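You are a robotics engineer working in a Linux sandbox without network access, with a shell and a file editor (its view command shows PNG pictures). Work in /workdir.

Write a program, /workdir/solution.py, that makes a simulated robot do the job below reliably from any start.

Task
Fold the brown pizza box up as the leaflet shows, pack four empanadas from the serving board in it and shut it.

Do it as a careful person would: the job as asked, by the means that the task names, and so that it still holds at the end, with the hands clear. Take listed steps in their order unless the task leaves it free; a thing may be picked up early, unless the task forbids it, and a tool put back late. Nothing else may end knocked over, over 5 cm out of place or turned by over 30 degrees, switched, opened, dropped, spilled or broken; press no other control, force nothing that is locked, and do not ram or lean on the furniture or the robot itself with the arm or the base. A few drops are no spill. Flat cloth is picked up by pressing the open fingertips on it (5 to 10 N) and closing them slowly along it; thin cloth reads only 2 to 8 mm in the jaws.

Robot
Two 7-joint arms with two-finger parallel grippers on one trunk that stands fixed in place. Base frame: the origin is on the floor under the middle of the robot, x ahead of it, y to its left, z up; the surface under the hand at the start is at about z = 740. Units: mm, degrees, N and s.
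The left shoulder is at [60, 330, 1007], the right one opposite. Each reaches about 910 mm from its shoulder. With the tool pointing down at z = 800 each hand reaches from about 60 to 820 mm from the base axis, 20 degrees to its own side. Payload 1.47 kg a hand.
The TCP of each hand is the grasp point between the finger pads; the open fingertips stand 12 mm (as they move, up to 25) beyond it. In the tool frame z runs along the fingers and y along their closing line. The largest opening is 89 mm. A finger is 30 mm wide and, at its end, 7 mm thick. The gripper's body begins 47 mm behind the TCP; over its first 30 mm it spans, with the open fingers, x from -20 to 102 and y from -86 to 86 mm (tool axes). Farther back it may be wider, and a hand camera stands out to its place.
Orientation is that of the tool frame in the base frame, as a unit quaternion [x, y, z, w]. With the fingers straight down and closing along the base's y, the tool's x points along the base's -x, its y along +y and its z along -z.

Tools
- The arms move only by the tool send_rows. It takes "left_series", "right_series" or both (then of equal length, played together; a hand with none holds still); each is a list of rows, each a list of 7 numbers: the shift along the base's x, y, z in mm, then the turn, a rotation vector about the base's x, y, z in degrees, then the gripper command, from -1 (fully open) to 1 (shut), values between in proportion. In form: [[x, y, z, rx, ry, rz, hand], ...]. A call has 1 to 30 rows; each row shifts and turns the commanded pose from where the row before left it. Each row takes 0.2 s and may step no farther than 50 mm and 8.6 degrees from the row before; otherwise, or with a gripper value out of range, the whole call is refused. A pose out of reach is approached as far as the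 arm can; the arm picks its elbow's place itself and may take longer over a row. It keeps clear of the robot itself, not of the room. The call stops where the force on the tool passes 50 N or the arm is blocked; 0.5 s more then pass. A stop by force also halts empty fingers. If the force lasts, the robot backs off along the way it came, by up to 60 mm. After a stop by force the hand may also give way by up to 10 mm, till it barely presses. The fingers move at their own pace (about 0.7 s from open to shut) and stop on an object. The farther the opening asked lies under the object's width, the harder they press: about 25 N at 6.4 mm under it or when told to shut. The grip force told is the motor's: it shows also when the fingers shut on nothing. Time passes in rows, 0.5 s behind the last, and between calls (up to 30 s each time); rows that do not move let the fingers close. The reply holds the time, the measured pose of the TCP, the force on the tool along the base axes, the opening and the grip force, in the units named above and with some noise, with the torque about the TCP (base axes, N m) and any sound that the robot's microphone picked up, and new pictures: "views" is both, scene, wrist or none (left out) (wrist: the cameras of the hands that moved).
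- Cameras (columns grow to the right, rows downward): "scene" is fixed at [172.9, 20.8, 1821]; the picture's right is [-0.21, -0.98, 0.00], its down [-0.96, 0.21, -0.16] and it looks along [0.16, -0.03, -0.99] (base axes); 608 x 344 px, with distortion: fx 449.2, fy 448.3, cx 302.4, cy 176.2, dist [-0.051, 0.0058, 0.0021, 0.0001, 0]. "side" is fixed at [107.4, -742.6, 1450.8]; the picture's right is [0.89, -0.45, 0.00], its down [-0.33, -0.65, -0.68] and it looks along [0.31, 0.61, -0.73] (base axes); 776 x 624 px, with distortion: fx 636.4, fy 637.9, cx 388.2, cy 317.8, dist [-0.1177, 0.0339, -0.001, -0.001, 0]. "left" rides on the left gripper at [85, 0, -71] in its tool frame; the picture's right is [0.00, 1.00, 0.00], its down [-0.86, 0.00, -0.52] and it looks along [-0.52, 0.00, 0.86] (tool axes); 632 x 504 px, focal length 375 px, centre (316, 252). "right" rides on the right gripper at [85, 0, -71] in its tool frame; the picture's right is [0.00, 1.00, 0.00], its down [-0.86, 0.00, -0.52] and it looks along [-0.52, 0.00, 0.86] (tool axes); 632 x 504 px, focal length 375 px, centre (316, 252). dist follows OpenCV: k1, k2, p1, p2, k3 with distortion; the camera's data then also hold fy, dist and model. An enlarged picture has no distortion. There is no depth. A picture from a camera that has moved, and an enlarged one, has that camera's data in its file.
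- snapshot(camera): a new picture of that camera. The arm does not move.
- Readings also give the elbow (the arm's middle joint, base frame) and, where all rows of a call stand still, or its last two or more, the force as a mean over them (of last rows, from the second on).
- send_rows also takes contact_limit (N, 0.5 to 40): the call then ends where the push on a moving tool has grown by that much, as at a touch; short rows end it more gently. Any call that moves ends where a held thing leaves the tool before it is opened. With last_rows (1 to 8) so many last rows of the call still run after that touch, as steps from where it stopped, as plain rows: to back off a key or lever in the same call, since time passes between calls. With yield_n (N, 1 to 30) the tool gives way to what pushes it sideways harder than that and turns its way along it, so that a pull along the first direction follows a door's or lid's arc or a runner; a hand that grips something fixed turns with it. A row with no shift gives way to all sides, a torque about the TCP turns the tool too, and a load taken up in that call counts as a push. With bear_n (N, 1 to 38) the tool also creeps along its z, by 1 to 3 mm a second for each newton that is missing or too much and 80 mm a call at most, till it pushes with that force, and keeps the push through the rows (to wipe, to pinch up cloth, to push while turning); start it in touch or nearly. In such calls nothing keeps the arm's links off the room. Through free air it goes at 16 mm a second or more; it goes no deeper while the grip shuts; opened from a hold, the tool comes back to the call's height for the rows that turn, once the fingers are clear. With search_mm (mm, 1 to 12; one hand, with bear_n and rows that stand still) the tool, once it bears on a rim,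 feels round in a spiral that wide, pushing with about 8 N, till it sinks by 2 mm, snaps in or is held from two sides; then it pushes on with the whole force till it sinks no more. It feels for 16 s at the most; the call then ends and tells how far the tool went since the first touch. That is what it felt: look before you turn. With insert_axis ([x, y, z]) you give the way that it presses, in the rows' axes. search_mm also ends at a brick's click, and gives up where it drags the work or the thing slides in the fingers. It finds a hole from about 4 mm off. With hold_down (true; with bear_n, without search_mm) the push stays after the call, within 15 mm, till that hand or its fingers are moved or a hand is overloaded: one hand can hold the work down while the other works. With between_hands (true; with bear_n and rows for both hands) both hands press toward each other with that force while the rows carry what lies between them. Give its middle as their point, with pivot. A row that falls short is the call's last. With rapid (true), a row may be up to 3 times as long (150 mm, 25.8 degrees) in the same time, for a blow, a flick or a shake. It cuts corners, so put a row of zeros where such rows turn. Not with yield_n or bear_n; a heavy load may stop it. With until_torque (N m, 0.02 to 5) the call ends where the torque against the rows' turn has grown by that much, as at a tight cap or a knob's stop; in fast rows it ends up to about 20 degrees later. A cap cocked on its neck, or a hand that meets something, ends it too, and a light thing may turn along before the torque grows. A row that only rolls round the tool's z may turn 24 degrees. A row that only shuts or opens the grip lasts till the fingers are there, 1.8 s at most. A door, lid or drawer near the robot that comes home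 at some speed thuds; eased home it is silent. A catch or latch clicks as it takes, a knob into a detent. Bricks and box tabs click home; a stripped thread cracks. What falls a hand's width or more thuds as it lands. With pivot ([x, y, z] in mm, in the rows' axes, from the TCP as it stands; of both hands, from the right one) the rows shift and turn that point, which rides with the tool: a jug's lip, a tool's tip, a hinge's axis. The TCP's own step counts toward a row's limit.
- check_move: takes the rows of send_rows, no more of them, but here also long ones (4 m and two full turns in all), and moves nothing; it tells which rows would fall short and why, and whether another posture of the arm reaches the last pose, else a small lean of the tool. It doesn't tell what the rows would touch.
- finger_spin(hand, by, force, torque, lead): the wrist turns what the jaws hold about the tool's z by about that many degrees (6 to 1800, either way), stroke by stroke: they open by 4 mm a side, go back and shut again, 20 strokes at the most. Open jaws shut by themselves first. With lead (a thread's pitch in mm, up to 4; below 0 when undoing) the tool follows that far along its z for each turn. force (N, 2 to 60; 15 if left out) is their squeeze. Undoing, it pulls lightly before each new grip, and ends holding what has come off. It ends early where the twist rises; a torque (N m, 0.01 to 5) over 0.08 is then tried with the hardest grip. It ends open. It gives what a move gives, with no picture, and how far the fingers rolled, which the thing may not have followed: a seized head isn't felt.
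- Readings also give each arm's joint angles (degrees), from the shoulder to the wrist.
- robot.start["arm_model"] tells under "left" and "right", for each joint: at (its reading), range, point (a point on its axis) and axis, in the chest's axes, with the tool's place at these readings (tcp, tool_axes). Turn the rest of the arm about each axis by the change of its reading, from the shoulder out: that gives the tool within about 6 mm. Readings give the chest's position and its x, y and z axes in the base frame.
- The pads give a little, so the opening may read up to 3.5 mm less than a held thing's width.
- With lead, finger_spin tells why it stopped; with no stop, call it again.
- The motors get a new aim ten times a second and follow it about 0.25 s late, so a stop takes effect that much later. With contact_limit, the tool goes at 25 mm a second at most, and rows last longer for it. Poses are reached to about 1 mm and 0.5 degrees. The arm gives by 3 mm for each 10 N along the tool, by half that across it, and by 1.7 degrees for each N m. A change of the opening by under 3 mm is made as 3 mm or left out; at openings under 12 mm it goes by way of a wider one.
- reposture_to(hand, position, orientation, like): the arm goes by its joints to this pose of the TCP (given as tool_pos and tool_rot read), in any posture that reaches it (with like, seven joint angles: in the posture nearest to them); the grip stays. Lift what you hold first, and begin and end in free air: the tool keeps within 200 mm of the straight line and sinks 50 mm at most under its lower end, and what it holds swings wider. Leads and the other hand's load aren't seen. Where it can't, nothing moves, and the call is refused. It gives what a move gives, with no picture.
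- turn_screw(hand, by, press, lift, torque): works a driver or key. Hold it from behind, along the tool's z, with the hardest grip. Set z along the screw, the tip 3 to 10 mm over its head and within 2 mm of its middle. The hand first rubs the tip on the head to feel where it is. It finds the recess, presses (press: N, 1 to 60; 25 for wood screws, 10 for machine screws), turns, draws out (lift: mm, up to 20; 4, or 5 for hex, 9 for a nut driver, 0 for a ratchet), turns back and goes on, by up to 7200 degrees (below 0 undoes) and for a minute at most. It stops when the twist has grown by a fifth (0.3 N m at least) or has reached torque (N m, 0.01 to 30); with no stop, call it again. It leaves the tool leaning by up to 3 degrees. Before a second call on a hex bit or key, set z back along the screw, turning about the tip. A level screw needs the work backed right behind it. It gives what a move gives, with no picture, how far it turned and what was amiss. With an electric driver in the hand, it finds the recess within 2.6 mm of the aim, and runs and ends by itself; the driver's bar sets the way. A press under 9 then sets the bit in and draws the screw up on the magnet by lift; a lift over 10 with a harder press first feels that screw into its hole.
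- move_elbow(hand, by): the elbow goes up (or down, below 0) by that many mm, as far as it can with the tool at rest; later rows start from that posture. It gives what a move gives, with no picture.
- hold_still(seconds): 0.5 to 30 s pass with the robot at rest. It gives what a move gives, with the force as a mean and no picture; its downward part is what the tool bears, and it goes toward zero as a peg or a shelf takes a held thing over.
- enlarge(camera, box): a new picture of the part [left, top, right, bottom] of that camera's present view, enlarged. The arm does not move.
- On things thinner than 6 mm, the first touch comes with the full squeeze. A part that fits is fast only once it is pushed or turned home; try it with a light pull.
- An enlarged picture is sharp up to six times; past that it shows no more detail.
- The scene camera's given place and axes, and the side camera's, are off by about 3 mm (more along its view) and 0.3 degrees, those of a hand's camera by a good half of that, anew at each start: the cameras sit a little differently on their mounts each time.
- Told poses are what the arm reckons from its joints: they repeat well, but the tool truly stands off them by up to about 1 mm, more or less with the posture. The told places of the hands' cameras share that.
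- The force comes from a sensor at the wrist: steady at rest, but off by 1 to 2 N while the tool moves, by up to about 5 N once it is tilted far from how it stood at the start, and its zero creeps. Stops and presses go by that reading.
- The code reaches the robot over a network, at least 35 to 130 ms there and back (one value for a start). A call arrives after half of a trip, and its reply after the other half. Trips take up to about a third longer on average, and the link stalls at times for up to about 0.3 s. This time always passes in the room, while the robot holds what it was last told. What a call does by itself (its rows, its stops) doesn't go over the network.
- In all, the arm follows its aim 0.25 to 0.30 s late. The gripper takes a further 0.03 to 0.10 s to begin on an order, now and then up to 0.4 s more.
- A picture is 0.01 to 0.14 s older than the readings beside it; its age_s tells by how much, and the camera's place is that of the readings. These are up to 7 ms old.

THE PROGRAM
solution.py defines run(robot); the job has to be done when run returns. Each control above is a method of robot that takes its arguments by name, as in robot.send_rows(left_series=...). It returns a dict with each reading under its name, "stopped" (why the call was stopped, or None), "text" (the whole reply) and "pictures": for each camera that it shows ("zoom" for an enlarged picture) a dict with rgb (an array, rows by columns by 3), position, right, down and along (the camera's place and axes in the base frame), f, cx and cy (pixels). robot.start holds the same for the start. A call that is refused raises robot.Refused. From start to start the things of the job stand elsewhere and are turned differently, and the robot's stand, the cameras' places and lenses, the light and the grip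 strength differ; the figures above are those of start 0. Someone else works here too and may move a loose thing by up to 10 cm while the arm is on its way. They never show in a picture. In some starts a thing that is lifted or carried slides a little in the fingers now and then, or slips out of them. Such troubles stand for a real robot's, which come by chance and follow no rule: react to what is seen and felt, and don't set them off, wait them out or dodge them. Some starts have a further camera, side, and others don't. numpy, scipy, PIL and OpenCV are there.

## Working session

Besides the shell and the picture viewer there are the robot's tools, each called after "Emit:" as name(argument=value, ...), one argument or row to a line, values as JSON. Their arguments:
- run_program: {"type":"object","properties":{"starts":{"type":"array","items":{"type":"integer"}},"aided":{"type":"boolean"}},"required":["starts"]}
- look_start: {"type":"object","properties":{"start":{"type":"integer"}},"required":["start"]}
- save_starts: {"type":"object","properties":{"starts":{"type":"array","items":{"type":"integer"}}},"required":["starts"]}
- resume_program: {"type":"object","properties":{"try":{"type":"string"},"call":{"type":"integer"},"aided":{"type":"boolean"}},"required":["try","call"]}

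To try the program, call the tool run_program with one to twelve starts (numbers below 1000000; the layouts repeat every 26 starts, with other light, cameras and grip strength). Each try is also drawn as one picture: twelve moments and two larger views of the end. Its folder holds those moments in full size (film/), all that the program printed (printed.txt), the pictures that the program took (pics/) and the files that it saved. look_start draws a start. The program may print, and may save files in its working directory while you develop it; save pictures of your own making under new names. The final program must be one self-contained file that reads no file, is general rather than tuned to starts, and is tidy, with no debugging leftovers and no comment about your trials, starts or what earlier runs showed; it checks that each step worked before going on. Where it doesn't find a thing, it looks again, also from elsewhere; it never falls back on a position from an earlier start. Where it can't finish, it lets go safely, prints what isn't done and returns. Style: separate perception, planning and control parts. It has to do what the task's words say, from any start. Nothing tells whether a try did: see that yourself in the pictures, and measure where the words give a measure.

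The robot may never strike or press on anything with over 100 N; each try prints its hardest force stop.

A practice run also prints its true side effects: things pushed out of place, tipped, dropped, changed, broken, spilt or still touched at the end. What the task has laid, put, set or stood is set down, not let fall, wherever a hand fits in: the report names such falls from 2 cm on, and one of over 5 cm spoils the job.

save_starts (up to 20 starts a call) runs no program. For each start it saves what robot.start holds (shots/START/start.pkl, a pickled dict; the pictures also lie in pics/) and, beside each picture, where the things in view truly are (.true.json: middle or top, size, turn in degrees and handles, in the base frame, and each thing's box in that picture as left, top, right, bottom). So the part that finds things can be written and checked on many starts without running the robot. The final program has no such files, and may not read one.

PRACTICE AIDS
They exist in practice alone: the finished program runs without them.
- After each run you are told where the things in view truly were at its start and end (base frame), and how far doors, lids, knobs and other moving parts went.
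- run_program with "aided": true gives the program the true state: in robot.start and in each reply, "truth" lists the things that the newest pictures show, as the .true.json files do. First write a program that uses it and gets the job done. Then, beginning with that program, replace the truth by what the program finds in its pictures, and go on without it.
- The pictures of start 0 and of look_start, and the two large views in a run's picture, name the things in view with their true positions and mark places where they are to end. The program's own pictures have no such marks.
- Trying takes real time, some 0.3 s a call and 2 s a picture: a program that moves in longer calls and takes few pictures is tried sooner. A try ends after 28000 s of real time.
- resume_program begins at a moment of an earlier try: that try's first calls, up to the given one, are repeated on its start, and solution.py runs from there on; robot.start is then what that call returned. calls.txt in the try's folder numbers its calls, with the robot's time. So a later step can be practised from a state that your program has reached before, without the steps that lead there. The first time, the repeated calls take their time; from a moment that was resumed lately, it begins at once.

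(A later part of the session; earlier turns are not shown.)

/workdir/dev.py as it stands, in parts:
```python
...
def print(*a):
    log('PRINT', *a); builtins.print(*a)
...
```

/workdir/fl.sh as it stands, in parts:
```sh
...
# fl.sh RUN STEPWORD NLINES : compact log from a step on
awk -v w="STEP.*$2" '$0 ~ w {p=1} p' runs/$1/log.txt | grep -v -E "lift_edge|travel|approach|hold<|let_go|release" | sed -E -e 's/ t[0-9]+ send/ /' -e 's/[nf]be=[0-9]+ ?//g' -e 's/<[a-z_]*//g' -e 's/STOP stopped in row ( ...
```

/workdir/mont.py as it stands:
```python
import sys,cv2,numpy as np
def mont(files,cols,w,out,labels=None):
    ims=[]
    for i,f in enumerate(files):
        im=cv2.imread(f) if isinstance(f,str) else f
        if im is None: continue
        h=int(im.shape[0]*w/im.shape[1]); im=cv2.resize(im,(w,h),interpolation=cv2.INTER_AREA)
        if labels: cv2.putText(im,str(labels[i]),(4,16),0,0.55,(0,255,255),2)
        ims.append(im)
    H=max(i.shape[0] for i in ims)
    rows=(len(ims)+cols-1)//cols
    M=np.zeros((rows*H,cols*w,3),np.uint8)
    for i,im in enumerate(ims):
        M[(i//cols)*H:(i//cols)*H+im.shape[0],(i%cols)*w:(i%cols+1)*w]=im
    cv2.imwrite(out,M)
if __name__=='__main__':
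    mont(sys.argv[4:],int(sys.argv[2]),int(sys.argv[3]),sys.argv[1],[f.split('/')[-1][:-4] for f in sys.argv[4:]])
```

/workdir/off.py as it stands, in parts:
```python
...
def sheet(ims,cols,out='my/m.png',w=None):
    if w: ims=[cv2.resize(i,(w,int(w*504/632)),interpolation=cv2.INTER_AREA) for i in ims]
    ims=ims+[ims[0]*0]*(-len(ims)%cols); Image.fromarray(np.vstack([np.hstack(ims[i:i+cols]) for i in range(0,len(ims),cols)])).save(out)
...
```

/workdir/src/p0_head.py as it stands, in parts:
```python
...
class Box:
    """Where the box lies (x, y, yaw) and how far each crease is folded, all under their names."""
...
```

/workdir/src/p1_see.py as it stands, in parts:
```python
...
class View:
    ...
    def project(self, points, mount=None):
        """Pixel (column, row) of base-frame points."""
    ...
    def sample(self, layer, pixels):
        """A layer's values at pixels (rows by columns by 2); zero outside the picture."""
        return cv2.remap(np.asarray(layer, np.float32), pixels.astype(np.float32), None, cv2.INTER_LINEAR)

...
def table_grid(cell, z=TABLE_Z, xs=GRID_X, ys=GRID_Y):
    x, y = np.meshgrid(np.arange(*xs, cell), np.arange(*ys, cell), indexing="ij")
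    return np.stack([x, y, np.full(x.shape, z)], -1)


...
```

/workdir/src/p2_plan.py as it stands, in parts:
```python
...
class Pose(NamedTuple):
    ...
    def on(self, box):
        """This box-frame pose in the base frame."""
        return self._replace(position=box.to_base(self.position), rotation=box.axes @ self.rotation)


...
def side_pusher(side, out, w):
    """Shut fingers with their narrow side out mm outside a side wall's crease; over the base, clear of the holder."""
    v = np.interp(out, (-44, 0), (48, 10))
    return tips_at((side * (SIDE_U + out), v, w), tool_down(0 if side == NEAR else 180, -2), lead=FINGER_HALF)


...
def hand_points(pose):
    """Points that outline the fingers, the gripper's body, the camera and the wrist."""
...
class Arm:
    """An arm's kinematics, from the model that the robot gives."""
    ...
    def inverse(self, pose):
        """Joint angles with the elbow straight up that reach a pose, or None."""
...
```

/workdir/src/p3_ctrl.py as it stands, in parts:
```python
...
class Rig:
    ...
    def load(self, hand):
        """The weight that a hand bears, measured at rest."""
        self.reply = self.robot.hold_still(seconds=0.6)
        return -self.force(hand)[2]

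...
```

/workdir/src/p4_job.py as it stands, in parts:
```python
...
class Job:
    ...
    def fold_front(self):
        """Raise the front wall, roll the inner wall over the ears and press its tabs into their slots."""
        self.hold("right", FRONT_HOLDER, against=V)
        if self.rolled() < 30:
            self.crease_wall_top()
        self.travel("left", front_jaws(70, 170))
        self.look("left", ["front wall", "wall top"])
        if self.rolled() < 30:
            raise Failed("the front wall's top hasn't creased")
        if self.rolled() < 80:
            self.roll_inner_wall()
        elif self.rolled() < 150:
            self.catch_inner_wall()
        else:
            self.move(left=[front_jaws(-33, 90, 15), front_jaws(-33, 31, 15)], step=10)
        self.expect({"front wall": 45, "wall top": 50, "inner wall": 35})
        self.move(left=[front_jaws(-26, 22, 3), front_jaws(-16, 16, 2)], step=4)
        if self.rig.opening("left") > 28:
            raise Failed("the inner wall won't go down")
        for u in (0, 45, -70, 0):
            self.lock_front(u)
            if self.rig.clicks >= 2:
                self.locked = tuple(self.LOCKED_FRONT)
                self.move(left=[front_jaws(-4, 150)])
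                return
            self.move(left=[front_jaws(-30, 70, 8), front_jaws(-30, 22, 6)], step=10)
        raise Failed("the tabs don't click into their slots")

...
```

```bash
cd /workdir; for s in 6 8 11 14 16; do echo "== $s"; awk '/PRINT.*front wall/{p=1} /STEP raising/{p=0} p' runs/046_start$s/log.txt | grep -v -E "crease_wall|lift_edge|travel|hold|approach|let_go|release" | head -24 | sed -E -e 's/ t[0-9]+ send/ /' -e 's/[nf]be=[0-9]+ ?//g' -e 's/<[a-z_]*//g' -e 's/STOP stopped in row ([0-9]+).*held thing.*/LEFT\1/' -e 's/ TRUE/ T/' -e 's/ o0.0//' -e 's/roll_inner_wall/R/' -e 's/box\([^)]*\)//' -e 's/T\([^)]*\)//' -e 's/HOOK//' | grep -v "lock_front.*F\[-\?[01] -\?[01] -\?[01]\]" | cut -c1-130; done
```

```text
== 6
PRINT Trouble with folding and locking the front wall: the inner wall won't go down
  243 survey  ns=88 fs=88 nfe=87 ffe=89 front=51 top=9 inner=37  || 
  246 look  ns=89 fs=89 nfe=87 ffe=89 front=51 top=9 inner=36  || ns=88 fs=88 nfe=86 front=51 top=42
  254 look  ns=89 fs=89 nfe=87 ffe=89 front=54 top=14 inner=36  || ns=88 fs=88 nfe=86 front=51 top=42
256 *4 R |l [15 -123 67] F[-0 0 0] ffe=86 front=52 
257 *26 R |l [14 -62 53] F[1 -4 6] nfe=92 ffe=94 front=91 top=77 inner=7 
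258 *10 R |l [14 -81 55] F[-1 0 5] o47.9 nfe=89 ffe=89 front=87 top=73 inner=6 
259 *9 R |l [14 -71 44] F[0 -0 7] o36.7 g2.0 ns=89 nfe=93 ffe=94 front=90 top=84 inner=7 
260 *6 R |l [14 -66 37] F[1 -1 10] o38.8 g3.9 ns=90 nfe=92 ffe=93 front=91 top=97 inner=8 
261 *5 R |l [14 -66 34] F[-0 -0 8] o40.0 g10.6 ffe=92 top=99 inner=15 
262 *4 fold_front |l [13 -73 26] F[0 -7 17] o20.7 g8.2 nfe=91 ffe=91 top=98 inner=57 
263 *15 lock_front |l [13 -73 7] F[-1 -3 3] o20.1 g23.9 nfe=90 ffe=90 front=89 top=82 inner=84 
264 *3 lock_front |l [13 -79 7] F[-3 -5 5] o9.2 front=90 top=71 inner=109 
266 *9 lock_front |l [14 -75 51] F[2 -4 13] top=81 inner=98 heard: click, click 
268 *2 fold_front |l [14 -76 150] F[-0 0 0] 
  271 survey   || 
== 8
PRINT Trouble with folding and locking the front wall: the inner wall won't go down
  176 survey  ns=88 fs=87 nfe=88 ffe=88 front=51 top=10 inner=35  || 
  179 look  ns=88 fs=86 nfe=88 ffe=88 front=52 top=8 inner=33  || ns=87 fs=86 nfe=86 front=51 top=41
  187 look  ns=86 fs=86 nfe=88 ffe=88 front=53 top=9 inner=33  || ns=87 fs=86 nfe=86 front=51 top=41
189 *4 R |l [15 -128 68] F[-0 -0 0] ffe=89 
190 *26 R |l [15 -61 55] F[0 -2 6] ns=88 nfe=93 ffe=94 front=91 top=75 inner=7 
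191 *10 R |l [14 -82 55] F[0 0 5] o48.1 nfe=90 ffe=91 front=88 top=71 inner=6 
192 *9 R |l [14 -73 44] F[-0 -0 8] o37.3 g2.0 ns=89 nfe=94 ffe=94 front=91 top=83 inner=7 
193 *6 R |l [14 -65 37] F[0 2 8] o40.0 g3.1 ns=90 nfe=92 ffe=93 front=90 top=97 inner=8 
194 *5 R |l [14 -65 35] F[-0 0 7] o40.0 g6.7 ffe=92 top=98 inner=12 
195 *4 fold_front |l [14 -71 30] F[4 -3 21] o28.3 g17.7 nfe=91 ffe=91 top=99 inner=57 
PRINT Trouble with folding and locking the front wall: the inner wall won't go down
  202 survey  ns=88 fs=87 nfe=88 ffe=88 front=51 top=71 inner=34  || inner=26
  205 look  ns=88 fs=86 nfe=88 ffe=88 front=49 top=66 inner=31  || ns=87 fs=86 nfe=86 front=52 top=56 inner=26
  213 look  ns=85 fs=86 nfe=88 ffe=88 front=67 top=65 inner=32  || ns=87 fs=86 nfe=86 front=52 top=56 inner=26
215 *11 catch_inner_wall |l [15 -95 50] F[-1 0 0] o42.3 ffe=89 
216 *12 catch_inner_wall |l [15 -66 48] F[-1 -0 2] o42.3 nfe=88 front=73 top=69 inner=30 
217 *10 catch_inner_wall |l [15 -61 41] F[5 1 18] o40.5 g7.4 ns=90 fs=90 nfe=90 ffe=91 front=77 top=62 inner=60 
218 *5 fold_front |l [15 -68 20] F[-2 3 -1] o18.9 g1.6 ns=91 fs=91 ffe=90 front=89 top=71 inner=102 LEFT5
219 *2 fold_front |l [15 -69 20] F[-0 8 3] o20.0 g4.2 
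220 *15 lock_front |l [15 -69 8] F[-1 9 0] o9.7 front=90 inner=109 
221 *3 lock_front |l [15 -70 8] F[-3 15 0] o9.7 
223 *9 lock_front |l [14 -77 50] F[2 -3 12] ns=89 fs=89 top=78 inner=101 
== 11
PRINT Trouble with folding and locking the front wall: the inner wall won't go down
  223 survey  ns=88 fs=87 nfe=85 ffe=86 front=50 top=16 inner=42  || ns=88 
  226 look  ns=88 fs=87 nfe=85 ffe=87 front=52 top=14 inner=40  || ns=88 fs=86 nfe=86 front=51 top=51
  234 look  ns=85 fs=87 nfe=85 ffe=87 front=53 top=15 inner=40  || ns=88 fs=86 nfe=86 front=51 top=51
236 *4 R |l [15 -122 67] F[-0 1 0] ffe=85 
237 *26 R |l [14 -61 53] F[-2 -1 5] nfe=96 ffe=98 front=90 top=79 inner=5 
238 *10 R |l [15 -83 53] F[-1 0 3] o48.1 nfe=90 ffe=91 front=88 top=80 
239 *9 R |l [15 -73 43] F[-1 -1 6] o35.9 g1.4 ns=89 nfe=92 ffe=93 front=91 top=88 inner=6 
240 *6 R |l [15 -66 37] F[-0 -1 9] o38.0 g3.4 ns=90 ffe=92 top=97 inner=9 
241 *5 R |l [15 -66 35] F[-0 -0 8] o39.3 g7.9 nfe=91 ffe=91 top=99 inner=15 
242 *4 fold_front |l [15 -73 34] F[3 -15 29] o22.9 g13.3 inner=46 
243 *15 lock_front |l [15 -73 8] F[0 -1 4] o22.5 g23.7 nfe=90 ffe=90 front=89 top=88 inner=74 
244 *3 lock_front |l [15 -75 8] F[-1 4 2] o18.1 g18.8 top=78 inner=91 
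245 *3 lock_front |l [15 -80 8] F[-1 6 2] o9.2 front=90 top=71 inner=109 
247 *9 lock_front |l [14 -77 51] F[1 -4 12] top=82 inner=97 heard: click, click 
249 *2 fold_front |l [13 -80 150] F[-1 -0 -0] 
  252 survey   || 
== 14
PRINT Trouble with folding and locking the front wall: the inner wall won't go down
  197 survey  ns=87 fs=88 nfe=89 ffe=88 front=52 top=10 inner=35  || top=42
  200 look  ns=87 fs=88 nfe=89 ffe=88 front=52 top=9 inner=34  || ns=86 fs=88 nfe=87 front=52 top=42
  208 look  ns=86 fs=88 nfe=89 ffe=88 front=54 top=9 inner=34  || ns=86 fs=88 ffe=85 front=52 top=42
210 *4 R |l [15 -126 69] F[-0 0 0] nfe=87 
211 *26 R |l [15 -62 54] F[1 -4 6] ns=88 nfe=95 ffe=93 front=91 top=78 inner=8 
212 *10 R |l [14 -82 55] F[-0 1 5] o47.3 fs=88 nfe=91 ffe=90 front=89 top=75 inner=7 
213 *9 R |l [14 -73 43] F[1 -1 8] o37.2 g1.4 ns=89 nfe=93 ffe=91 front=91 top=86 
214 *6 R |l [14 -67 37] F[2 -2 11] o38.7 g4.7 ns=90 nfe=92 ffe=90 front=90 top=97 inner=9 
215 *5 R |l [14 -68 34] F[1 -2 7] o38.7 g9.8 nfe=91 top=99 inner=21 
216 *4 fold_front |l [12 -74 24] F[1 -6 13] o20.3 g7.8 nfe=90 top=98 inner=57 
217 *15 lock_front |l [14 -74 9] F[-0 -4 7] o21.6 g23.3 ns=89 front=89 top=86 inner=77 
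218 *3 lock_front |l [14 -76 9] F[-0 -0 5] o18.5 g20.0 top=79 inner=88 
219 *3 lock_front |l [14 -80 9] F[-1 2 4] o9.1 front=90 top=71 inner=109 
221 *9 lock_front |l [15 -76 52] F[3 -3 13] ns=89 nfe=91 top=81 inner=98 heard: click, click 
223 *2 fold_front |l [15 -78 151] F[0 0 0] 
  226 survey   || 
== 16
PRINT Trouble with folding and locking the front wall: the inner wall won't go down
  207 survey  ns=89 fs=89 nfe=86 ffe=88 front=52 top=8 inner=38  || 
  210 look  ns=88 fs=88 nfe=86 ffe=88 front=53 top=6 inner=36  || ns=88 fs=88 nfe=87 front=51 top=42
  218 look  ns=89 fs=88 nfe=86 ffe=88 front=55 top=8 inner=35  || ns=88 fs=88 nfe=87 front=51 top=42
220 *4 R |l [15 -125 69] F[0 0 0] ffe=86 
221 *26 R |l [14 -59 55] F[-0 -1 6] nfe=92 ffe=92 front=90 top=76 inner=6 
222 *10 R |l [15 -82 55] F[-1 0 4] o47.1 nfe=90 ffe=90 front=89 top=74 
223 *9 R |l [14 -72 44] F[1 -1 7] o36.9 g1.6 ns=89 nfe=91 front=90 top=84 inner=7 
224 *6 R |l [14 -65 38] F[1 1 9] o38.4 g3.3 ns=90 nfe=90 top=97 inner=8 
225 *5 R |l [14 -65 36] F[0 2 8] o38.4 g7.4 top=98 inner=13 
226 *4 fold_front |l [13 -72 24] F[1 -3 13] o20.1 g6.4 inner=58 
227 *15 lock_front |l [15 -73 8] F[0 0 3] o18.2 g21.7 front=89 top=79 inner=89 
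228 *3 lock_front |l [15 -78 8] F[1 1 3] o9.1 front=90 top=71 inner=110 
230 *9 lock_front |l [14 -76 51] F[2 -4 13] top=82 inner=97 heard: click, click 
232 *2 fold_front |l [15 -77 150] F[0 1 0] 
  235 survey   || 
```

```bash
cd /workdir; cat t6.py; cat off.py; python3 t6.py 046_start1:226 046_start1:229 046_start1:237 046_start1:253
```

```text
from off import *
ims=[]
for a in sys.argv[1:]:
    run,n=a.split(':'); l=[l for l in looks(run) if l[0]==int(n)][0]
    for f in l[4]:
        h=f[:-4].split('_')[-1]; v=load(f,l[3].get(h),l[5].get(h,0)); b=Box(l[2]); fit=track_box([v],b,())
        print(f,'sup %.2f'%fit.support(),{k:(int(fit.agreeing[k]),int(fit.against[k])) for k in PANELS if fit.against[k]>2},np.round(v.light[0],2),v.light[1])
        c=np.zeros_like(v.picture['rgb']); c[v.table]=(40,60,200); c[v.card]=(200,150,80); c[v.wood]=(200,0,0); c[v.paper]=255; c[v.pastry>0.5]=(255,255,0)
        ims+=[overlay(v,b),c]
sheet(ims,2 if len(ims)<=4 else 4,w=None if len(ims)<=4 else 400)
import sys,pickle,glob,json,re
exec(''.join(open(f).read() for f in sorted(glob.glob('src/p*.py'))))
from PIL import Image
def pics(run):
    d=glob.glob('runs/%s*'%run)[0] if '_' not in run else 'runs/'+run
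    return d,[f for f in sorted(glob.glob(d+'/pics/*.png')) if not f.split('/')[-1].startswith('000')]
def load(f,mount=None,off=0):
    j=json.load(open(f[:-4]+'.json')); p={k:(np.array(v) if isinstance(v,list) else v) for k,v in j.items()}; p['rgb']=np.array(Image.open(f).convert('RGB'))
    p['position']=p['position']-off
    return View(f[:-4].split('_')[-1],p,mount)
def overlay(v,box):
    im=v.picture['rgb'].copy(); P=v.project(box.faces(CORNER_PANEL,CORNERS))[1]
    for i in range(len(PANELS)): cv2.polylines(im,[np.round(P[CORNER_PANEL==i]*8).astype(np.int32)],True,(0,255,0),1,cv2.LINE_AA,3)
    return im
def sheet(ims,cols,out='my/m.png',w=None):
    if w: ims=[cv2.resize(i,(w,int(w*504/632)),interpolation=cv2.INTER_AREA) for i in ims]
    ims=ims+[ims[0]*0]*(-len(ims)%cols); Image.fromarray(np.vstack([np.hstack(ims[i:i+cols]) for i in range(0,len(ims),cols)])).save(out)
def looks(run):
    """(call, tag, values, mounts, [picture files])"""
    d,F=pics(run); calls=[l.split() for l in open(d+'/calls.txt')]; snaps=[int(c[0]) for c in calls if c[-1]=='snapshot']; at=dict(zip(snaps[len(snaps)-len(F):],F))
    return [(n,tag,val,m,[at[k] for k in ((n-1,n) if tag=='survey' else (n,)) if k in at],*o) for n,tag,val,m,*o in pickle.load(open(d+'/fits.pkl','rb'))]
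runs/046_start1/pics/264_left.png sup 0.99 {} [-0.22  0.22] 95.67708
runs/046_start1/pics/265_right.png sup 1.00 {} [-0.19  0.21] 93.53026
runs/046_start1/pics/268_right.png sup 0.85 {'back wall': (12, 4), 'near back ear': (0, 8), 'far side': (27, 3), 'far back ear': (0, 8)} [-0.18  0.2 ] 93.873535
runs/046_start1/pics/277_left.png sup 0.99 {} [-0.21  0.21] 85.80348
runs/046_start1/pics/294_right.png sup 0.79 {'front wall': (49, 3), 'back wall': (10, 8), 'near back ear': (0, 8), 'far side': (25, 4), 'far back ear': (0, 8)} [-0.18  0.2 ] 94.12916
```

View /workdir/my/m.png

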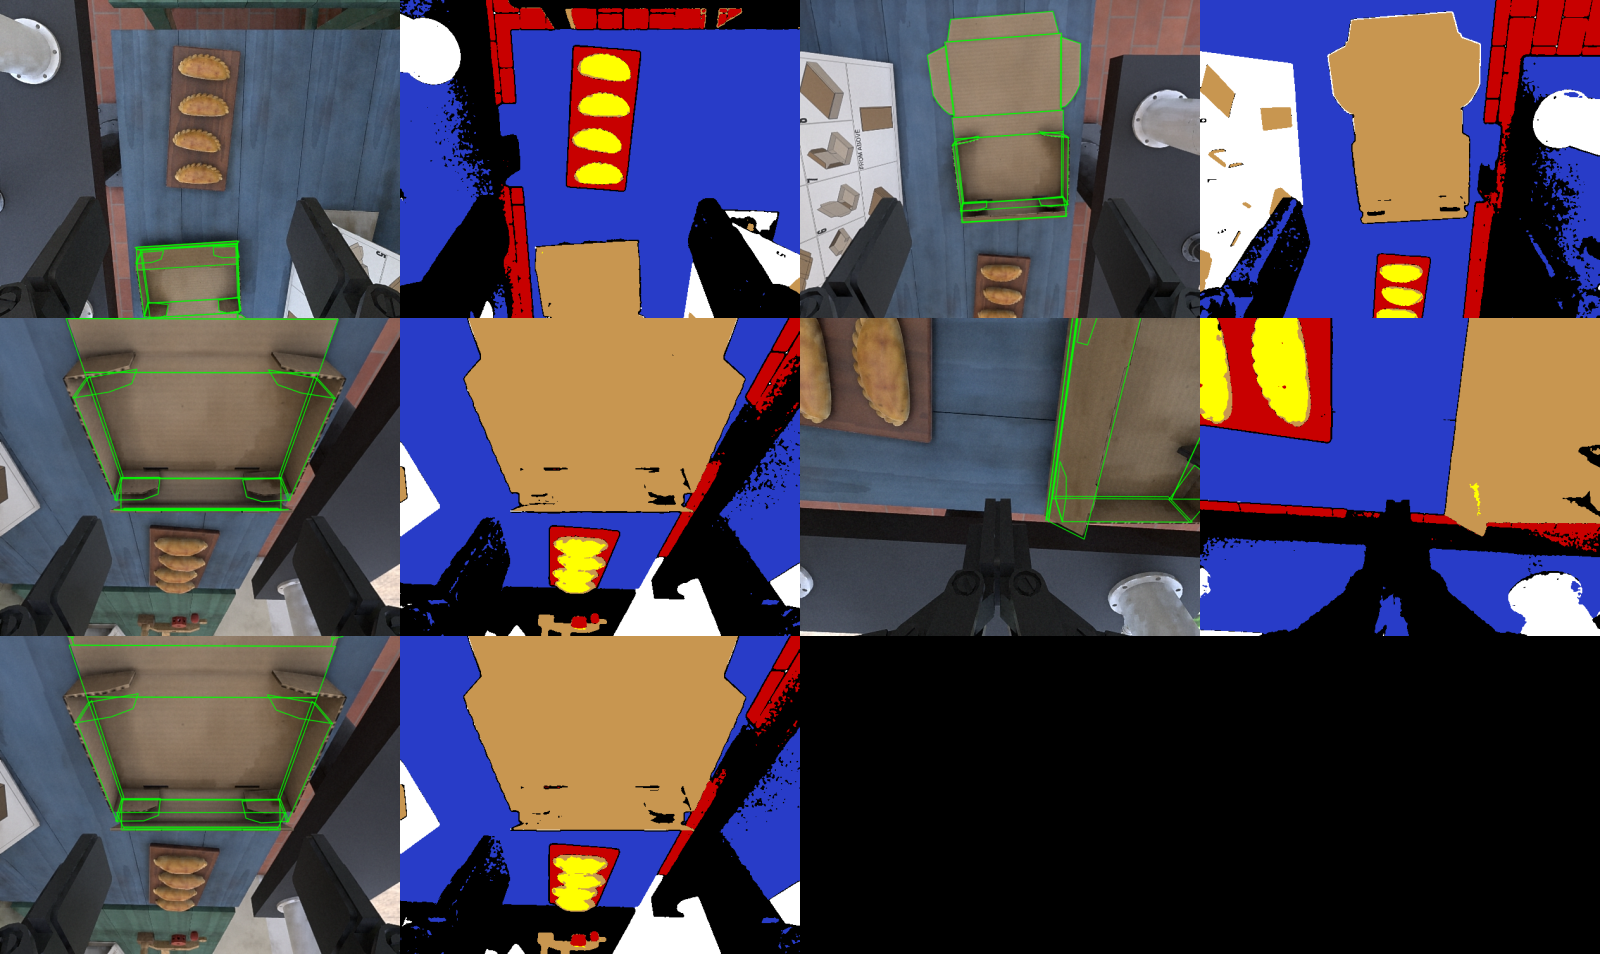

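```bash
cd /workdir; awk '/STEP.*near side/{p=1} p' runs/046_start3/log.txt | head -34 | sed -E -e 's/ t[0-9]+ send/ /' -e 's/<[a-z_]*//g' -e 's/HOOK//' -e 's/ TRUE/ T/' | cut -c1-170; echo; grep -E "STEP|SLIDE|survey box" runs/046_start3/log.txt | head -12 | cut -c1-150
```

```text
STEP folding the near side up call 64 wall 278
65 t124 repo travel |l [-37 -41 193] F[0 1 0] o88.7 fs=85 ffe=-35 
  66 look box(362.3 -122.9 176.7) fs=85 ffe=-37 fbe=-33 T(363.0 -126.0 177.0) || fs=85 ffe=-35 fbe=-35
67 *4 approachHO |l [-63 -15 74] F[-0 1 -0] o88.7 
68 *14 approachHO |l [-62 -16 7] F[0 1 0] o88.7 
69 *9 hold |l [-62 -16 2] F[2 -1 19] o89.3 
70 *7 hold |l [-62 -16 2] F[3 -4 30] o89.3 
71 *1 travel |r [-49 211 421] F[-0 0 0] o0.0 
72 t141 repo travel |r [192 10 131] F[0 -0 0] o0.0 
  73 look box(363.9 -125.0 176.6) ns=2 fs=85 ffe=-37 fbe=-33 T(363.0 -126.0 177.0) || fs=85 ffe=-35 fbe=-35
74 *4 lift_edge |r [192 10 4] F[-0 -0 0] o0.0 
75 *13 lift_edge |r [184 10 4] F[0 -0 0] o0.0 
76 *3 lift_edge |r [180 10 4] F[0 -0 0] o0.0 
77 *3 lift_edge |r [176 11 4] F[-0 -0 0] o0.0 
78 *3 lift_edge |r [172 10 3] F[0 -0 0] o0.0 
79 *3 lift_edge |r [168 10 4] F[0 -0 0] o0.0 
80 *12 lift_edge |r [151 11 39] F[0 0 0] o0.0 
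81 *5 lift_edge |r [197 11 134] F[-0 -0 0] o0.0 
82 t156 repo travel |r [192 10 130] F[-0 -0 0] o0.0 
  83 look box(364.0 -124.3 176.6) ns=2 fs=85 ffe=-37 fbe=-33 T(363.0 -126.0 177.0) || fs=85 ffe=-35 fbe=-35
84 *4 lift_edge |r [192 11 5] F[-0 -0 0] o0.0 
85 *13 lift_edge |r [184 10 4] F[-0 -0 0] o0.0 
86 *3 lift_edge |r [180 10 4] F[0 -0 0] o0.0 
87 *3 lift_edge |r [176 10 3] F[-0 -0 0] o0.0 
88 *3 lift_edge |r [173 10 4] F[0 0 0] o0.0 
89 *3 lift_edge |r [169 10 4] F[0 -0 0] o0.0 
90 *12 lift_edge |r [151 10 39] F[-0 -0 0] o0.0 
91 *5 lift_edge |r [197 11 134] F[-0 0 0] o0.0 
92 t172 repo travel |r [192 10 131] F[0 0 0] o0.0 
  93 look box(363.5 -124.9 176.6) ns=2 fs=85 ffe=-37 fbe=-33 T(363.0 -126.0 177.0) || fs=85 ffe=-35 fbe=-35
94 *4 lift_edge |r [192 10 4] F[0 -0 -0] o0.0 
95 *13 lift_edge |r [185 10 4] F[0 -0 0] o0.0 
96 *3 lift_edge |r [181 10 4] F[0 0 0] o0.0 
97 *3 lift_edge |r [177 10 4] F[-0 0 0] o0.0 

STEP folding the far side up call 0 wall 0
  4 survey box(382.5 -223.2 170.2)  TRUE(382.0 -225.0 170.0) || 
  SLIDE to 360.0 -130.0 176.0
  23 survey box(363.3 -124.0 176.9)  TRUE(363.0 -125.0 177.0) || 
  64 survey box(362.5 -124.1 176.7) fs=85 ffe=-36 fbe=-35 TRUE(363.0 -126.0 177.0) || fbe=-35
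STEP folding the near side up call 64 wall 278
  118 survey box(362.7 -124.6 176.6) fs=85 nfe=2 ffe=-36 nbe=2 fbe=-35 TRUE(363.0 -126.0 177.0) || fbe=-35
  172 survey box(362.6 -125.2 176.6) fs=85 nfe=2 ffe=-36 nbe=2 fbe=-35 TRUE(363.0 -127.0 177.0) || fbe=-35
  226 survey box(363.0 -126.0 176.5) fs=85 nfe=2 ffe=-36 nbe=2 fbe=-35 TRUE(363.0 -127.0 176.0) || fbe=-35
```

```bash
cd /workdir; for s in 25 1 8 11 14 16 5 6 9; do echo "== $s $(awk '/STEP.*near side/{p=1} p' runs/046_start$s/log.txt | grep -m1 'look box' | grep -o 'box([^)]*)')"; awk '/STEP.*near side/{p=1} /STEP.*back ears/{p=0} p' runs/046_start$s/log.txt | grep lift_edge | grep send | tail -4 | sed -E -e 's/ t[0-9]+ send/ /' -e 's/lift_edge[^ ]*//g' -e 's/ o0.0//' -e 's/[nf][fb]e=-?[0-9]+ ?//g' | cut -c1-110; done
```

```text
== 25 box(336.1 -233.1 183.5)
96 *2  |r [185 11 1] F[12 -1 2] 
97 *1  |r [184 12 1] F[13 -0 1] 
98 *1  |r [184 13 1] F[14 0 2] 
99 *12  |r [162 12 41] F[12 6 10] ns=56 
== 1 box(393.3 -200.8 189.8)
78 *13  |r [186 11 0] F[12 -2 3] 
79 *1  |r [186 12 1] F[11 -1 1] 
80 *1  |r [185 12 0] F[15 -1 4] 
81 *12  |r [166 13 39] F[12 5 10] ns=53 
== 8 box(414.2 -230.6 179.8)
76 *2  |r [183 12 0] F[12 0 2] 
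77 *1  |r [182 13 1] F[13 0 3] 
78 *1  |r [182 13 1] F[14 1 2] 
79 *12  |r [161 13 40] F[12 6 9] ns=55 
== 11 box(414.7 -192.4 173.8)
95 *13  |r [185 11 1] F[9 -1 2] 
96 *2  |r [184 13 1] F[13 0 2] 
97 *1  |r [183 13 1] F[14 -0 4] 
98 *12  |r [164 13 39] F[13 6 10] ns=53 
== 14 box(444.6 -133.1 184.4)
87 *13  |r [186 11 0] F[13 -3 4] ns=6 
88 *1  |r [186 11 0] F[12 -2 1] 
89 *1  |r [185 12 0] F[14 -1 1] 
90 *11  |r [163 11 35] F[6 2 3] ns=59 
== 16 box(420.6 -111.6 192.2)
77 *13  |r [185 11 0] F[13 -3 7] 
78 *2  |r [185 12 1] F[10 -1 2] 
79 *2  |r [185 12 1] F[14 -1 4] 
80 *12  |r [165 13 40] F[11 5 8] ns=53 
== 5 box(448.2 -75.1 183.2)
74 *1 travel< |r [-5 262 422] F[-1 1 -0] 
77 *4  |r [192 10 5] F[0 0 0] 
78 *13  |r [187 10 -0] F[14 -2 3] 
79 *12  |r [167 12 37] F[9 2 5] ns=54 
== 6 box(379.8 -153.6 176.3)
96 *2  |r [182 12 1] F[13 1 3] 
97 *1  |r [181 12 1] F[13 2 0] 
98 *1  |r [181 12 1] F[15 2 2] 
99 *12  |r [160 13 41] F[13 5 10] ns=55 
== 9 box(411.1 -126.5 192.2)
76 *13  |r [185 11 1] F[10 -2 3] 
77 *2  |r [185 12 1] F[11 -1 2] 
78 *1  |r [184 12 1] F[15 -1 5] 
79 *12  |r [164 13 40] F[12 5 8] ns=54 
```

```bash
cd /workdir; ls runs/046_start3 | head -20; sed -n 70,80p runs/046_start3/calls.txt; ls runs/046_start3/film | head -20; python3 - <<'E'
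import pickle
for s in (3,25,6,1):
    st=pickle.load(open(f'shots/{s}/start.pkl','rb')); print(s,[ (h,[round(x) for x in st['arm_model'][h]['point'][1]]) for h in ('left','right')], st['chest position'])
E
```

```text
calls.txt
film
film.png
fits.pkl
log.txt
pics
printed.txt
solution.py
states.pkl
70 133.9 s send_rows
71 135.6 s send_rows
72 140.6 s reposture_to
73 140.7 s snapshot
74 142.3 s send_rows
75 145.5 s send_rows
76 146.7 s send_rows
77 147.9 s send_rows
78 149.1 s send_rows
79 150.3 s send_rows
80 153.4 s send_rows
00_0s.png
01_23s.png
02_49s.png
03_82s.png
04_109s.png
05_141s.png
06_169s.png
07_210s.png
08_262s.png
09_329s.png
10_407s.png
11_490s.png
3 [('left', [60, 330, 0]), ('right', [60, -330, 0])] [0.1, -0.2, 1007.0]
25 [('left', [60, 330, 0]), ('right', [60, -330, 0])] [0.0, -0.2, 1007.0]
6 [('left', [60, 330, 0]), ('right', [60, -330, 0])] [-0.1, 0.0, 1006.7]
1 [('left', [60, 330, 0]), ('right', [60, -330, 0])] [-0.1, -0.1, 1007.0]
```

```bash
cd /workdir; python3 mont.py my/m.png 2 700 runs/046_start3/film/05_141s.png runs/046_start3/film/06_169s.png; python3 - <<'E'
from off import *
import pickle
st=pickle.load(open('shots/3/start.pkl','rb')); a=Arm(st,'right')
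for name,b in (('3',(363,-125,176.6)),('25',(336,-233,183.5)),('6',(379.8,-153.6,176.3)),('1',(393,-200,190))):
    box=Box(dict(x=b[0],y=b[1],yaw=b[2]))
    p=side_pusher(1,55.5,0).on(box); q=a.inverse(p); P=hand_points(p)
    print(name,np.round(p.position),np.round(q),'min x',np.round(P[P[:,0].argmin()]))
print(a.low,a.high)
E
```

```text
3 [ 172. -124.  765.] [  61.  -17.    0.  175.    5.   23. -120.] min x [  68. -143.  823.]AttributeError: 'NoneType' object has no attribute 'rint'

The above exception was the direct cause of the following exception:

Traceback (most recent call last):
  File "<stdin>", line 7, in <module>
TypeError: loop of ufunc does not support argument 0 of type NoneType which has no callable rint method
```

View /workdir/my/m.png

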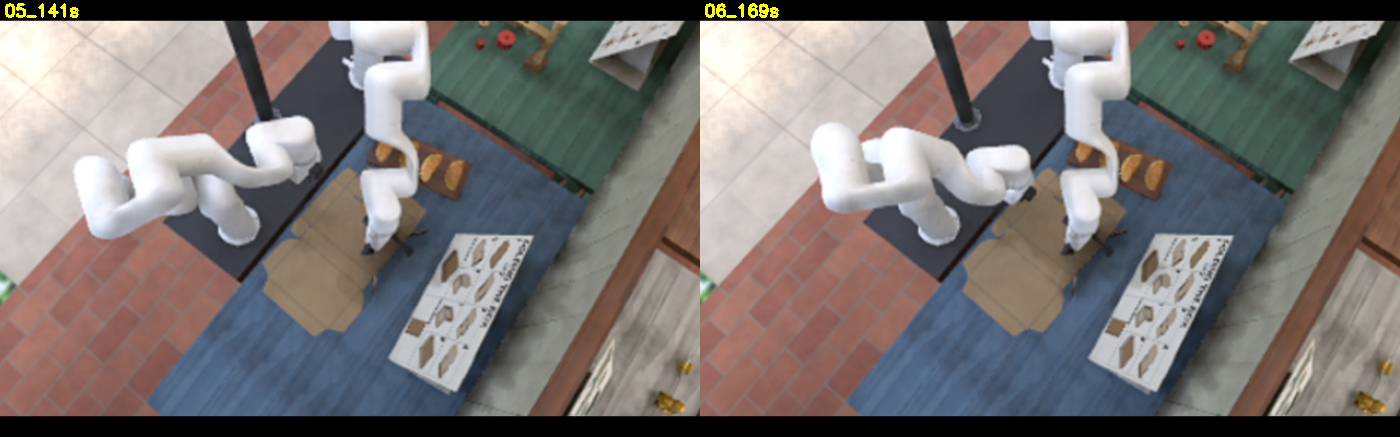

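```bash
cd /workdir; cat > t12.py <<'E'
from off import *
ims=[]
for s in map(int,sys.argv[1:]):
    v=load(f'shots/{s}/pics/000_scene.png') if glob.glob(f'shots/{s}/pics/000_scene.png') else None
    g=table_grid(2.5,740,(-150,450),(-600,600)); px=v.project(g)
    im=np.dstack([v.sample(v.picture['rgb'][...,c],px) for c in range(3)]).astype(np.uint8)[::-1,::-1].copy()
    for x in (100,150,200,250): r=int((450-x)/2.5); im[r,::6]=(255,255,0); cv2.putText(im,str(x),(2,r),0,0.35,(255,255,0))
    cv2.putText(im,str(s),(440,20),0,0.6,(0,255,0),2)
    ims.append(im)
sheet(ims,3)
E
ls shots/3/pics; python3 t12.py 3 25 6 1 19 20 21 22 23; python3 - <<'E'
import pickle
st=pickle.load(open('/workdir/shots/3/start.pkl','rb')); print(st['arm_model']['right']['range']); print(st.keys())
E
```

```text
000_left.json
000_left.png
000_left.true.json
000_right.json
000_right.png
000_right.true.json
000_scene.json
000_scene.png
000_scene.true.json
000_side.json
000_side.png
000_side.true.json
[[-175.0, 175.0], [-116.0, 118.0], [-175.0, 175.0], [-3.0, 181.0], [-175.0, 175.0], [-95.0, 178.0], [-175.0, 175.0]]
dict_keys(['stopped', 'text', 'clock', 'left_tool_pos', 'left_tool_rot', 'left_ft_force', 'left_torque', 'left_opening', 'left_gripper_force', 'left_joint angles', 'left_elbow', 'right_tool_pos', 'right_tool_rot', 'right_ft_force', 'right_torque', 'right_opening', 'right_gripper_force', 'right_joint angles', 'right_elbow', 'chest position', 'chest axes', 'pictures', 'arm_model'])
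```

View /workdir/my/m.png

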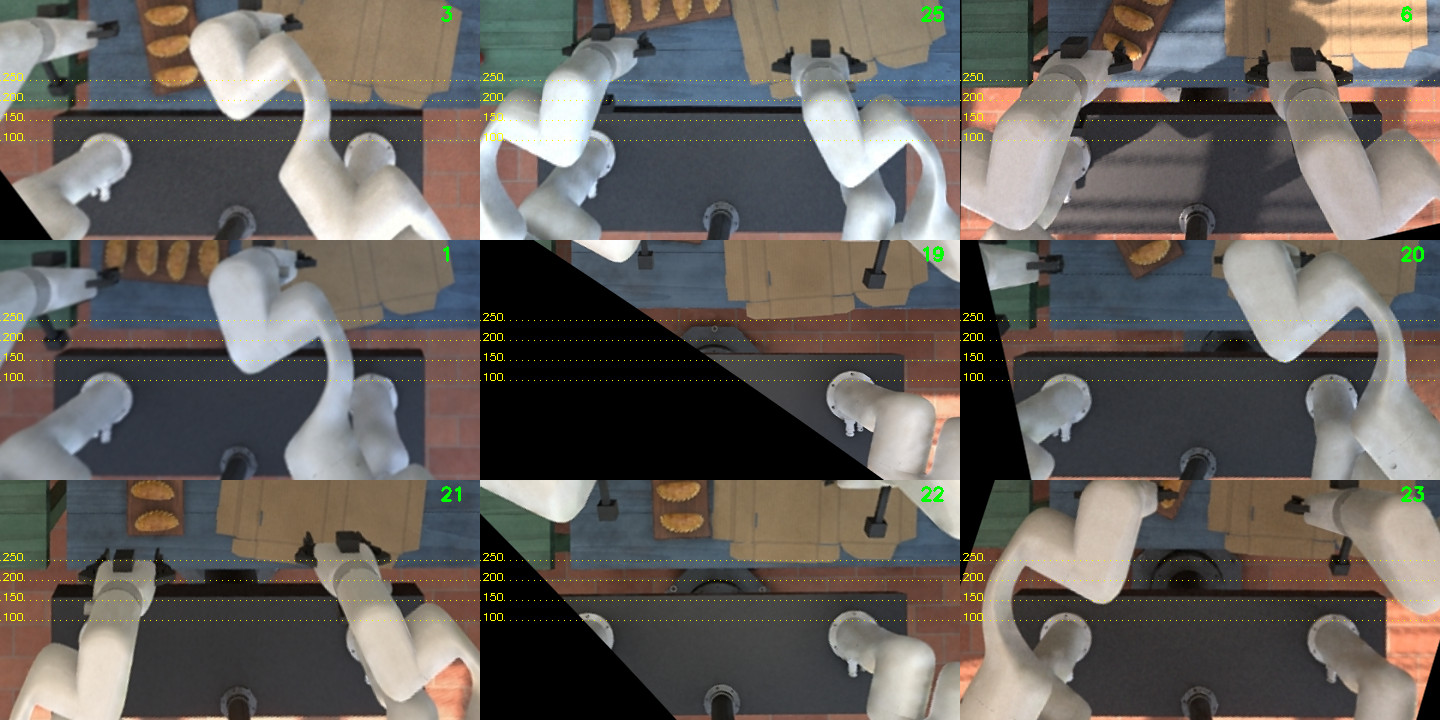

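```bash
cd /workdir; cat h_grip2.py; for s in 7 2; do echo == $s; grep -v -E "^[0-9]+ t|survey|look" runs/046_start$s/log.txt | head -40 | cut -c1-200; done; grep -m2 "held thing" runs/046_start5/log.txt | cut -c1-400
```

```text
def grip_test(job):
    rig = job.rig; job.survey()
    loose = sorted(job.sort_empanadas()[1], key=lambda e: e.foot[0])
    for e, plan in zip(loose, [(45.6, 44.0), (45.6, 42.6), (45.6, 44.4), (45.8, 44.9, 44.0)]):
        e, az = job.measure_empanada(e)
        at = lambda h, o: tips_at(e.foot + h * W, tool_down(az), 46).opened(o)
        rig.move(left=[at(45, 62)]); rig.move(left=[at(4, 62)], step=5, contact_limit=2.5)
        def send(rows, tag=''):
            r = rig.reply = rig.robot.r.send_rows(left_series=rows)
            out.append('%s%.1f/%.1f%s' % (tag, r['left_opening'], r['left_gripper_force'], 'L' if r['stopped'] else '')); return r
        for rep in range(20):
            out = []
            for o in plan:
                g = 1 - 2 * o / OPEN; send([[0, 0, 0, 0, 0, 0, g]], '>')
            send([[0, 0, 3 * s, 0, 0, 0, g] for s in (1, 1, -1, -1)], '^')
            log('G', plan, rep, ''.join(out))
            rig.sync('left'); rig.grip('left', 62)
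            p = at(4, 62); p = p._replace(rotation=turned(W, (-2, 0, 2)[rep % 3]) @ p.rotation)
            rig.move(left=[p.moved(p.rotation[:, 1] * (1.5 if rep % 2 else -1.5))])
        rig.move(left=[at(130, 62)])
def HOOK(job):
    x, y = job.rig.robot.truth['box']['centre'][:2] if 'box' in job.rig.robot.truth else (0, 0)
    if (round(x), round(y)) in ((390, -146), (370, -91)): return grip_test(job)
    job.run()
== 7
G (45.6, 44.0) 0 >45.6/0.5>44.8/4.5^44.8/4.6
G (45.6, 44.0) 1 >45.6/0.7>45.2/1.1L^45.2/1.6
G (45.6, 44.0) 2 >46.0/0.2>44.5/3.6^44.5/3.7
G (45.6, 44.0) 3 >46.0/0.1>44.5/3.0^44.5/2.9
G (45.6, 44.0) 4 >45.6/1.0>44.5/3.7^44.5/4.0
G (45.6, 44.0) 5 >45.6/0.3>44.5/1.3L^44.5/1.9
G (45.6, 44.0) 6 >45.2/0.1>44.5/2.3L^44.5/1.7
G (45.6, 44.0) 7 >45.2/0.1>45.2/0.0^45.2/1.0
G (45.6, 44.0) 8 >45.2/0.1>45.2/0.1^45.2/0.1
G (45.6, 44.0) 9 >45.6/0.6>45.6/0.1^45.2/0.0
G (45.6, 44.0) 10 >45.6/0.5>45.6/0.4^45.6/0.1
G (45.6, 44.0) 11 >45.6/0.6>45.6/0.3^45.6/0.5
G (45.6, 44.0) 12 >45.6/0.2>44.8/2.1L^44.5/1.1
G (45.6, 44.0) 13 >45.2/0.1>45.2/0.3^45.2/0.0
G (45.6, 44.0) 14 >45.2/0.1>44.5/1.5L^44.5/1.4
G (45.6, 44.0) 15 >45.2/0.3>45.2/0.1^45.2/0.0
G (45.6, 44.0) 16 >45.2/0.4>45.2/0.2^45.2/0.1
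G (45.6, 44.0) 17 >45.2/0.6>45.2/0.3^45.2/0.0
G (45.6, 44.0) 18 >45.2/0.3>44.8/1.1L^44.8/1.4
G (45.6, 44.0) 19 >45.6/0.0>45.6/0.1^45.6/0.0
G (45.6, 42.6) 0 >45.6/0.9>44.1/5.5^44.1/5.4
G (45.6, 42.6) 1 >46.0/0.4>44.5/6.0^44.5/6.0
G (45.6, 42.6) 2 >46.0/1.1>44.5/5.6^44.5/5.4
G (45.6, 42.6) 3 >46.0/0.6>44.5/5.6^44.5/5.0
G (45.6, 42.6) 4 >45.6/0.5L>44.1/4.4^44.1/4.4
G (45.6, 42.6) 5 >45.6/0.1>44.1/4.2^44.1/4.6
G (45.6, 42.6) 6 >45.6/0.1>43.3/0.1L^43.3/1.1
G (45.6, 42.6) 7 >46.0/0.6>42.9/1.5^42.9/1.5
G (45.6, 42.6) 8 >45.6/0.8>43.3/1.3^43.3/0.7
G (45.6, 42.6) 9 >45.2/0.2>42.9/1.8^42.9/1.6
G (45.6, 42.6) 10 >46.0/0.4>42.9/0.7L^42.9/1.7
G (45.6, 42.6) 11 >46.0/0.1>43.3/1.1^43.3/0.6
G (45.6, 42.6) 12 >45.2/0.8>43.3/2.3^42.9/1.2
G (45.6, 42.6) 13 >46.0/0.1>43.3/0.3^43.3/1.5
G (45.6, 42.6) 14 >45.2/0.5>42.9/1.7^42.9/1.4
G (45.6, 42.6) 15 >45.6/0.1>43.3/0.6^43.3/0.1
G (45.6, 42.6) 16 >46.0/0.1>42.9/1.7^42.9/2.3
G (45.6, 42.6) 17 >45.6/0.2>43.3/0.8^43.3/0.5
G (45.6, 42.6) 18 >46.0/0.0>42.6/0.0L^42.9/1.0
G (45.6, 42.6) 19 >45.6/0.2>42.9/0.7^42.9/0.9
== 2
G (45.6, 44.0) 0 >45.6/0.9>44.7/2.9^44.7/2.7
G (45.6, 44.0) 1 >46.0/0.5>44.7/0.8L^44.7/1.5
G (45.6, 44.0) 2 >46.0/0.6>44.3/2.5L^44.3/2.2
G (45.6, 44.0) 3 >45.6/0.7>44.1/1.1L^44.1/1.1
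G (45.6, 44.0) 4 >46.0/0.1>43.7/1.6^43.7/2.0
G (45.6, 44.0) 5 >45.6/0.1>45.6/0.2^45.6/0.1
G (45.6, 44.0) 6 >45.6/0.1>45.6/0.3^45.6/0.1
G (45.6, 44.0) 7 >45.6/0.1>45.6/0.8^45.6/0.1
G (45.6, 44.0) 8 >45.6/0.3>45.6/0.1^45.6/0.0
G (45.6, 44.0) 9 >45.6/0.4>45.6/0.2^45.6/0.1
G (45.6, 44.0) 10 >45.6/0.3>45.6/0.6^45.6/0.6
G (45.6, 44.0) 11 >45.6/0.3>45.6/0.3^45.6/0.0
G (45.6, 44.0) 12 >45.6/0.4>45.6/0.2^45.6/0.0
G (45.6, 44.0) 13 >45.6/0.1>45.6/0.1^45.6/0.0
G (45.6, 44.0) 14 >45.6/0.0>45.6/0.3^45.6/0.2
G (45.6, 44.0) 15 >45.6/0.3>45.6/0.2^45.6/0.0
G (45.6, 44.0) 16 >45.6/0.3>45.6/0.1^45.6/0.0
G (45.6, 44.0) 17 >45.6/0.2>45.6/0.5^45.6/0.0
G (45.6, 44.0) 18 >45.6/0.1>45.6/0.6^45.6/0.2
G (45.6, 44.0) 19 >45.6/0.3>45.6/0.5^45.6/0.1
G (45.6, 42.6) 0 >45.6/1.1>44.1/5.4^44.1/5.4
G (45.6, 42.6) 1 >46.0/1.0>44.3/5.6^44.3/5.5
G (45.6, 42.6) 2 >46.0/1.2>44.3/5.0^44.3/5.2
G (45.6, 42.6) 3 >46.4/0.8>44.3/5.1^44.3/4.6
G (45.6, 42.6) 4 >45.6/0.9>44.1/5.9^44.1/6.0
G (45.6, 42.6) 5 >46.0/0.5>44.1/5.1^44.1/4.6
G (45.6, 42.6) 6 >46.0/0.5>44.3/5.7^44.1/5.6
G (45.6, 42.6) 7 >46.0/0.1>44.3/5.8^44.3/4.9
G (45.6, 42.6) 8 >46.0/0.3>44.3/5.0^44.1/5.2
G (45.6, 42.6) 9 >46.0/0.3>44.3/4.3^44.3/4.6
G (45.6, 42.6) 10 >46.4/0.9>44.3/5.1^44.3/5.2
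G (45.6, 42.6) 11 >46.0/0.1>44.1/4.5^44.1/4.9
G (45.6, 42.6) 12 >46.0/0.4>44.1/4.8^44.1/6.2
G (45.6, 42.6) 13 >46.4/0.2>44.7/4.8^44.7/4.1
G (45.6, 42.6) 14 >45.6/1.3>44.1/6.1^44.1/5.8
G (45.6, 42.6) 15 >46.0/0.9>44.1/5.2^44.1/4.7
G (45.6, 42.6) 16 >46.0/0.6>44.3/4.8^44.3/5.0
G (45.6, 42.6) 17 >46.0/0.4>44.3/5.5^44.3/5.8
G (45.6, 42.6) 18 >46.0/0.9>44.3/4.4^44.3/4.9
G (45.6, 42.6) 19 >46.0/0.4>44.3/4.3^44.3/4.6
176 t344 send*9 roll_inner_wall<fold_front |l [14 -71 46] F[-0 -1 4] o36.1 ns=88 nfe=91 front=87 top=81 inner=7 STOP stopped in row 9 (left hand): the held thing left the tool; the commanded pose is now the measured one
279 t535 send*7 release<unhold<place<HOOK |l [-0 -27 65] F[-0 -0 -1] o88.8 STOP stopped in row 6 (left hand): the held thing left the tool; the commanded pose is now the measured one
```

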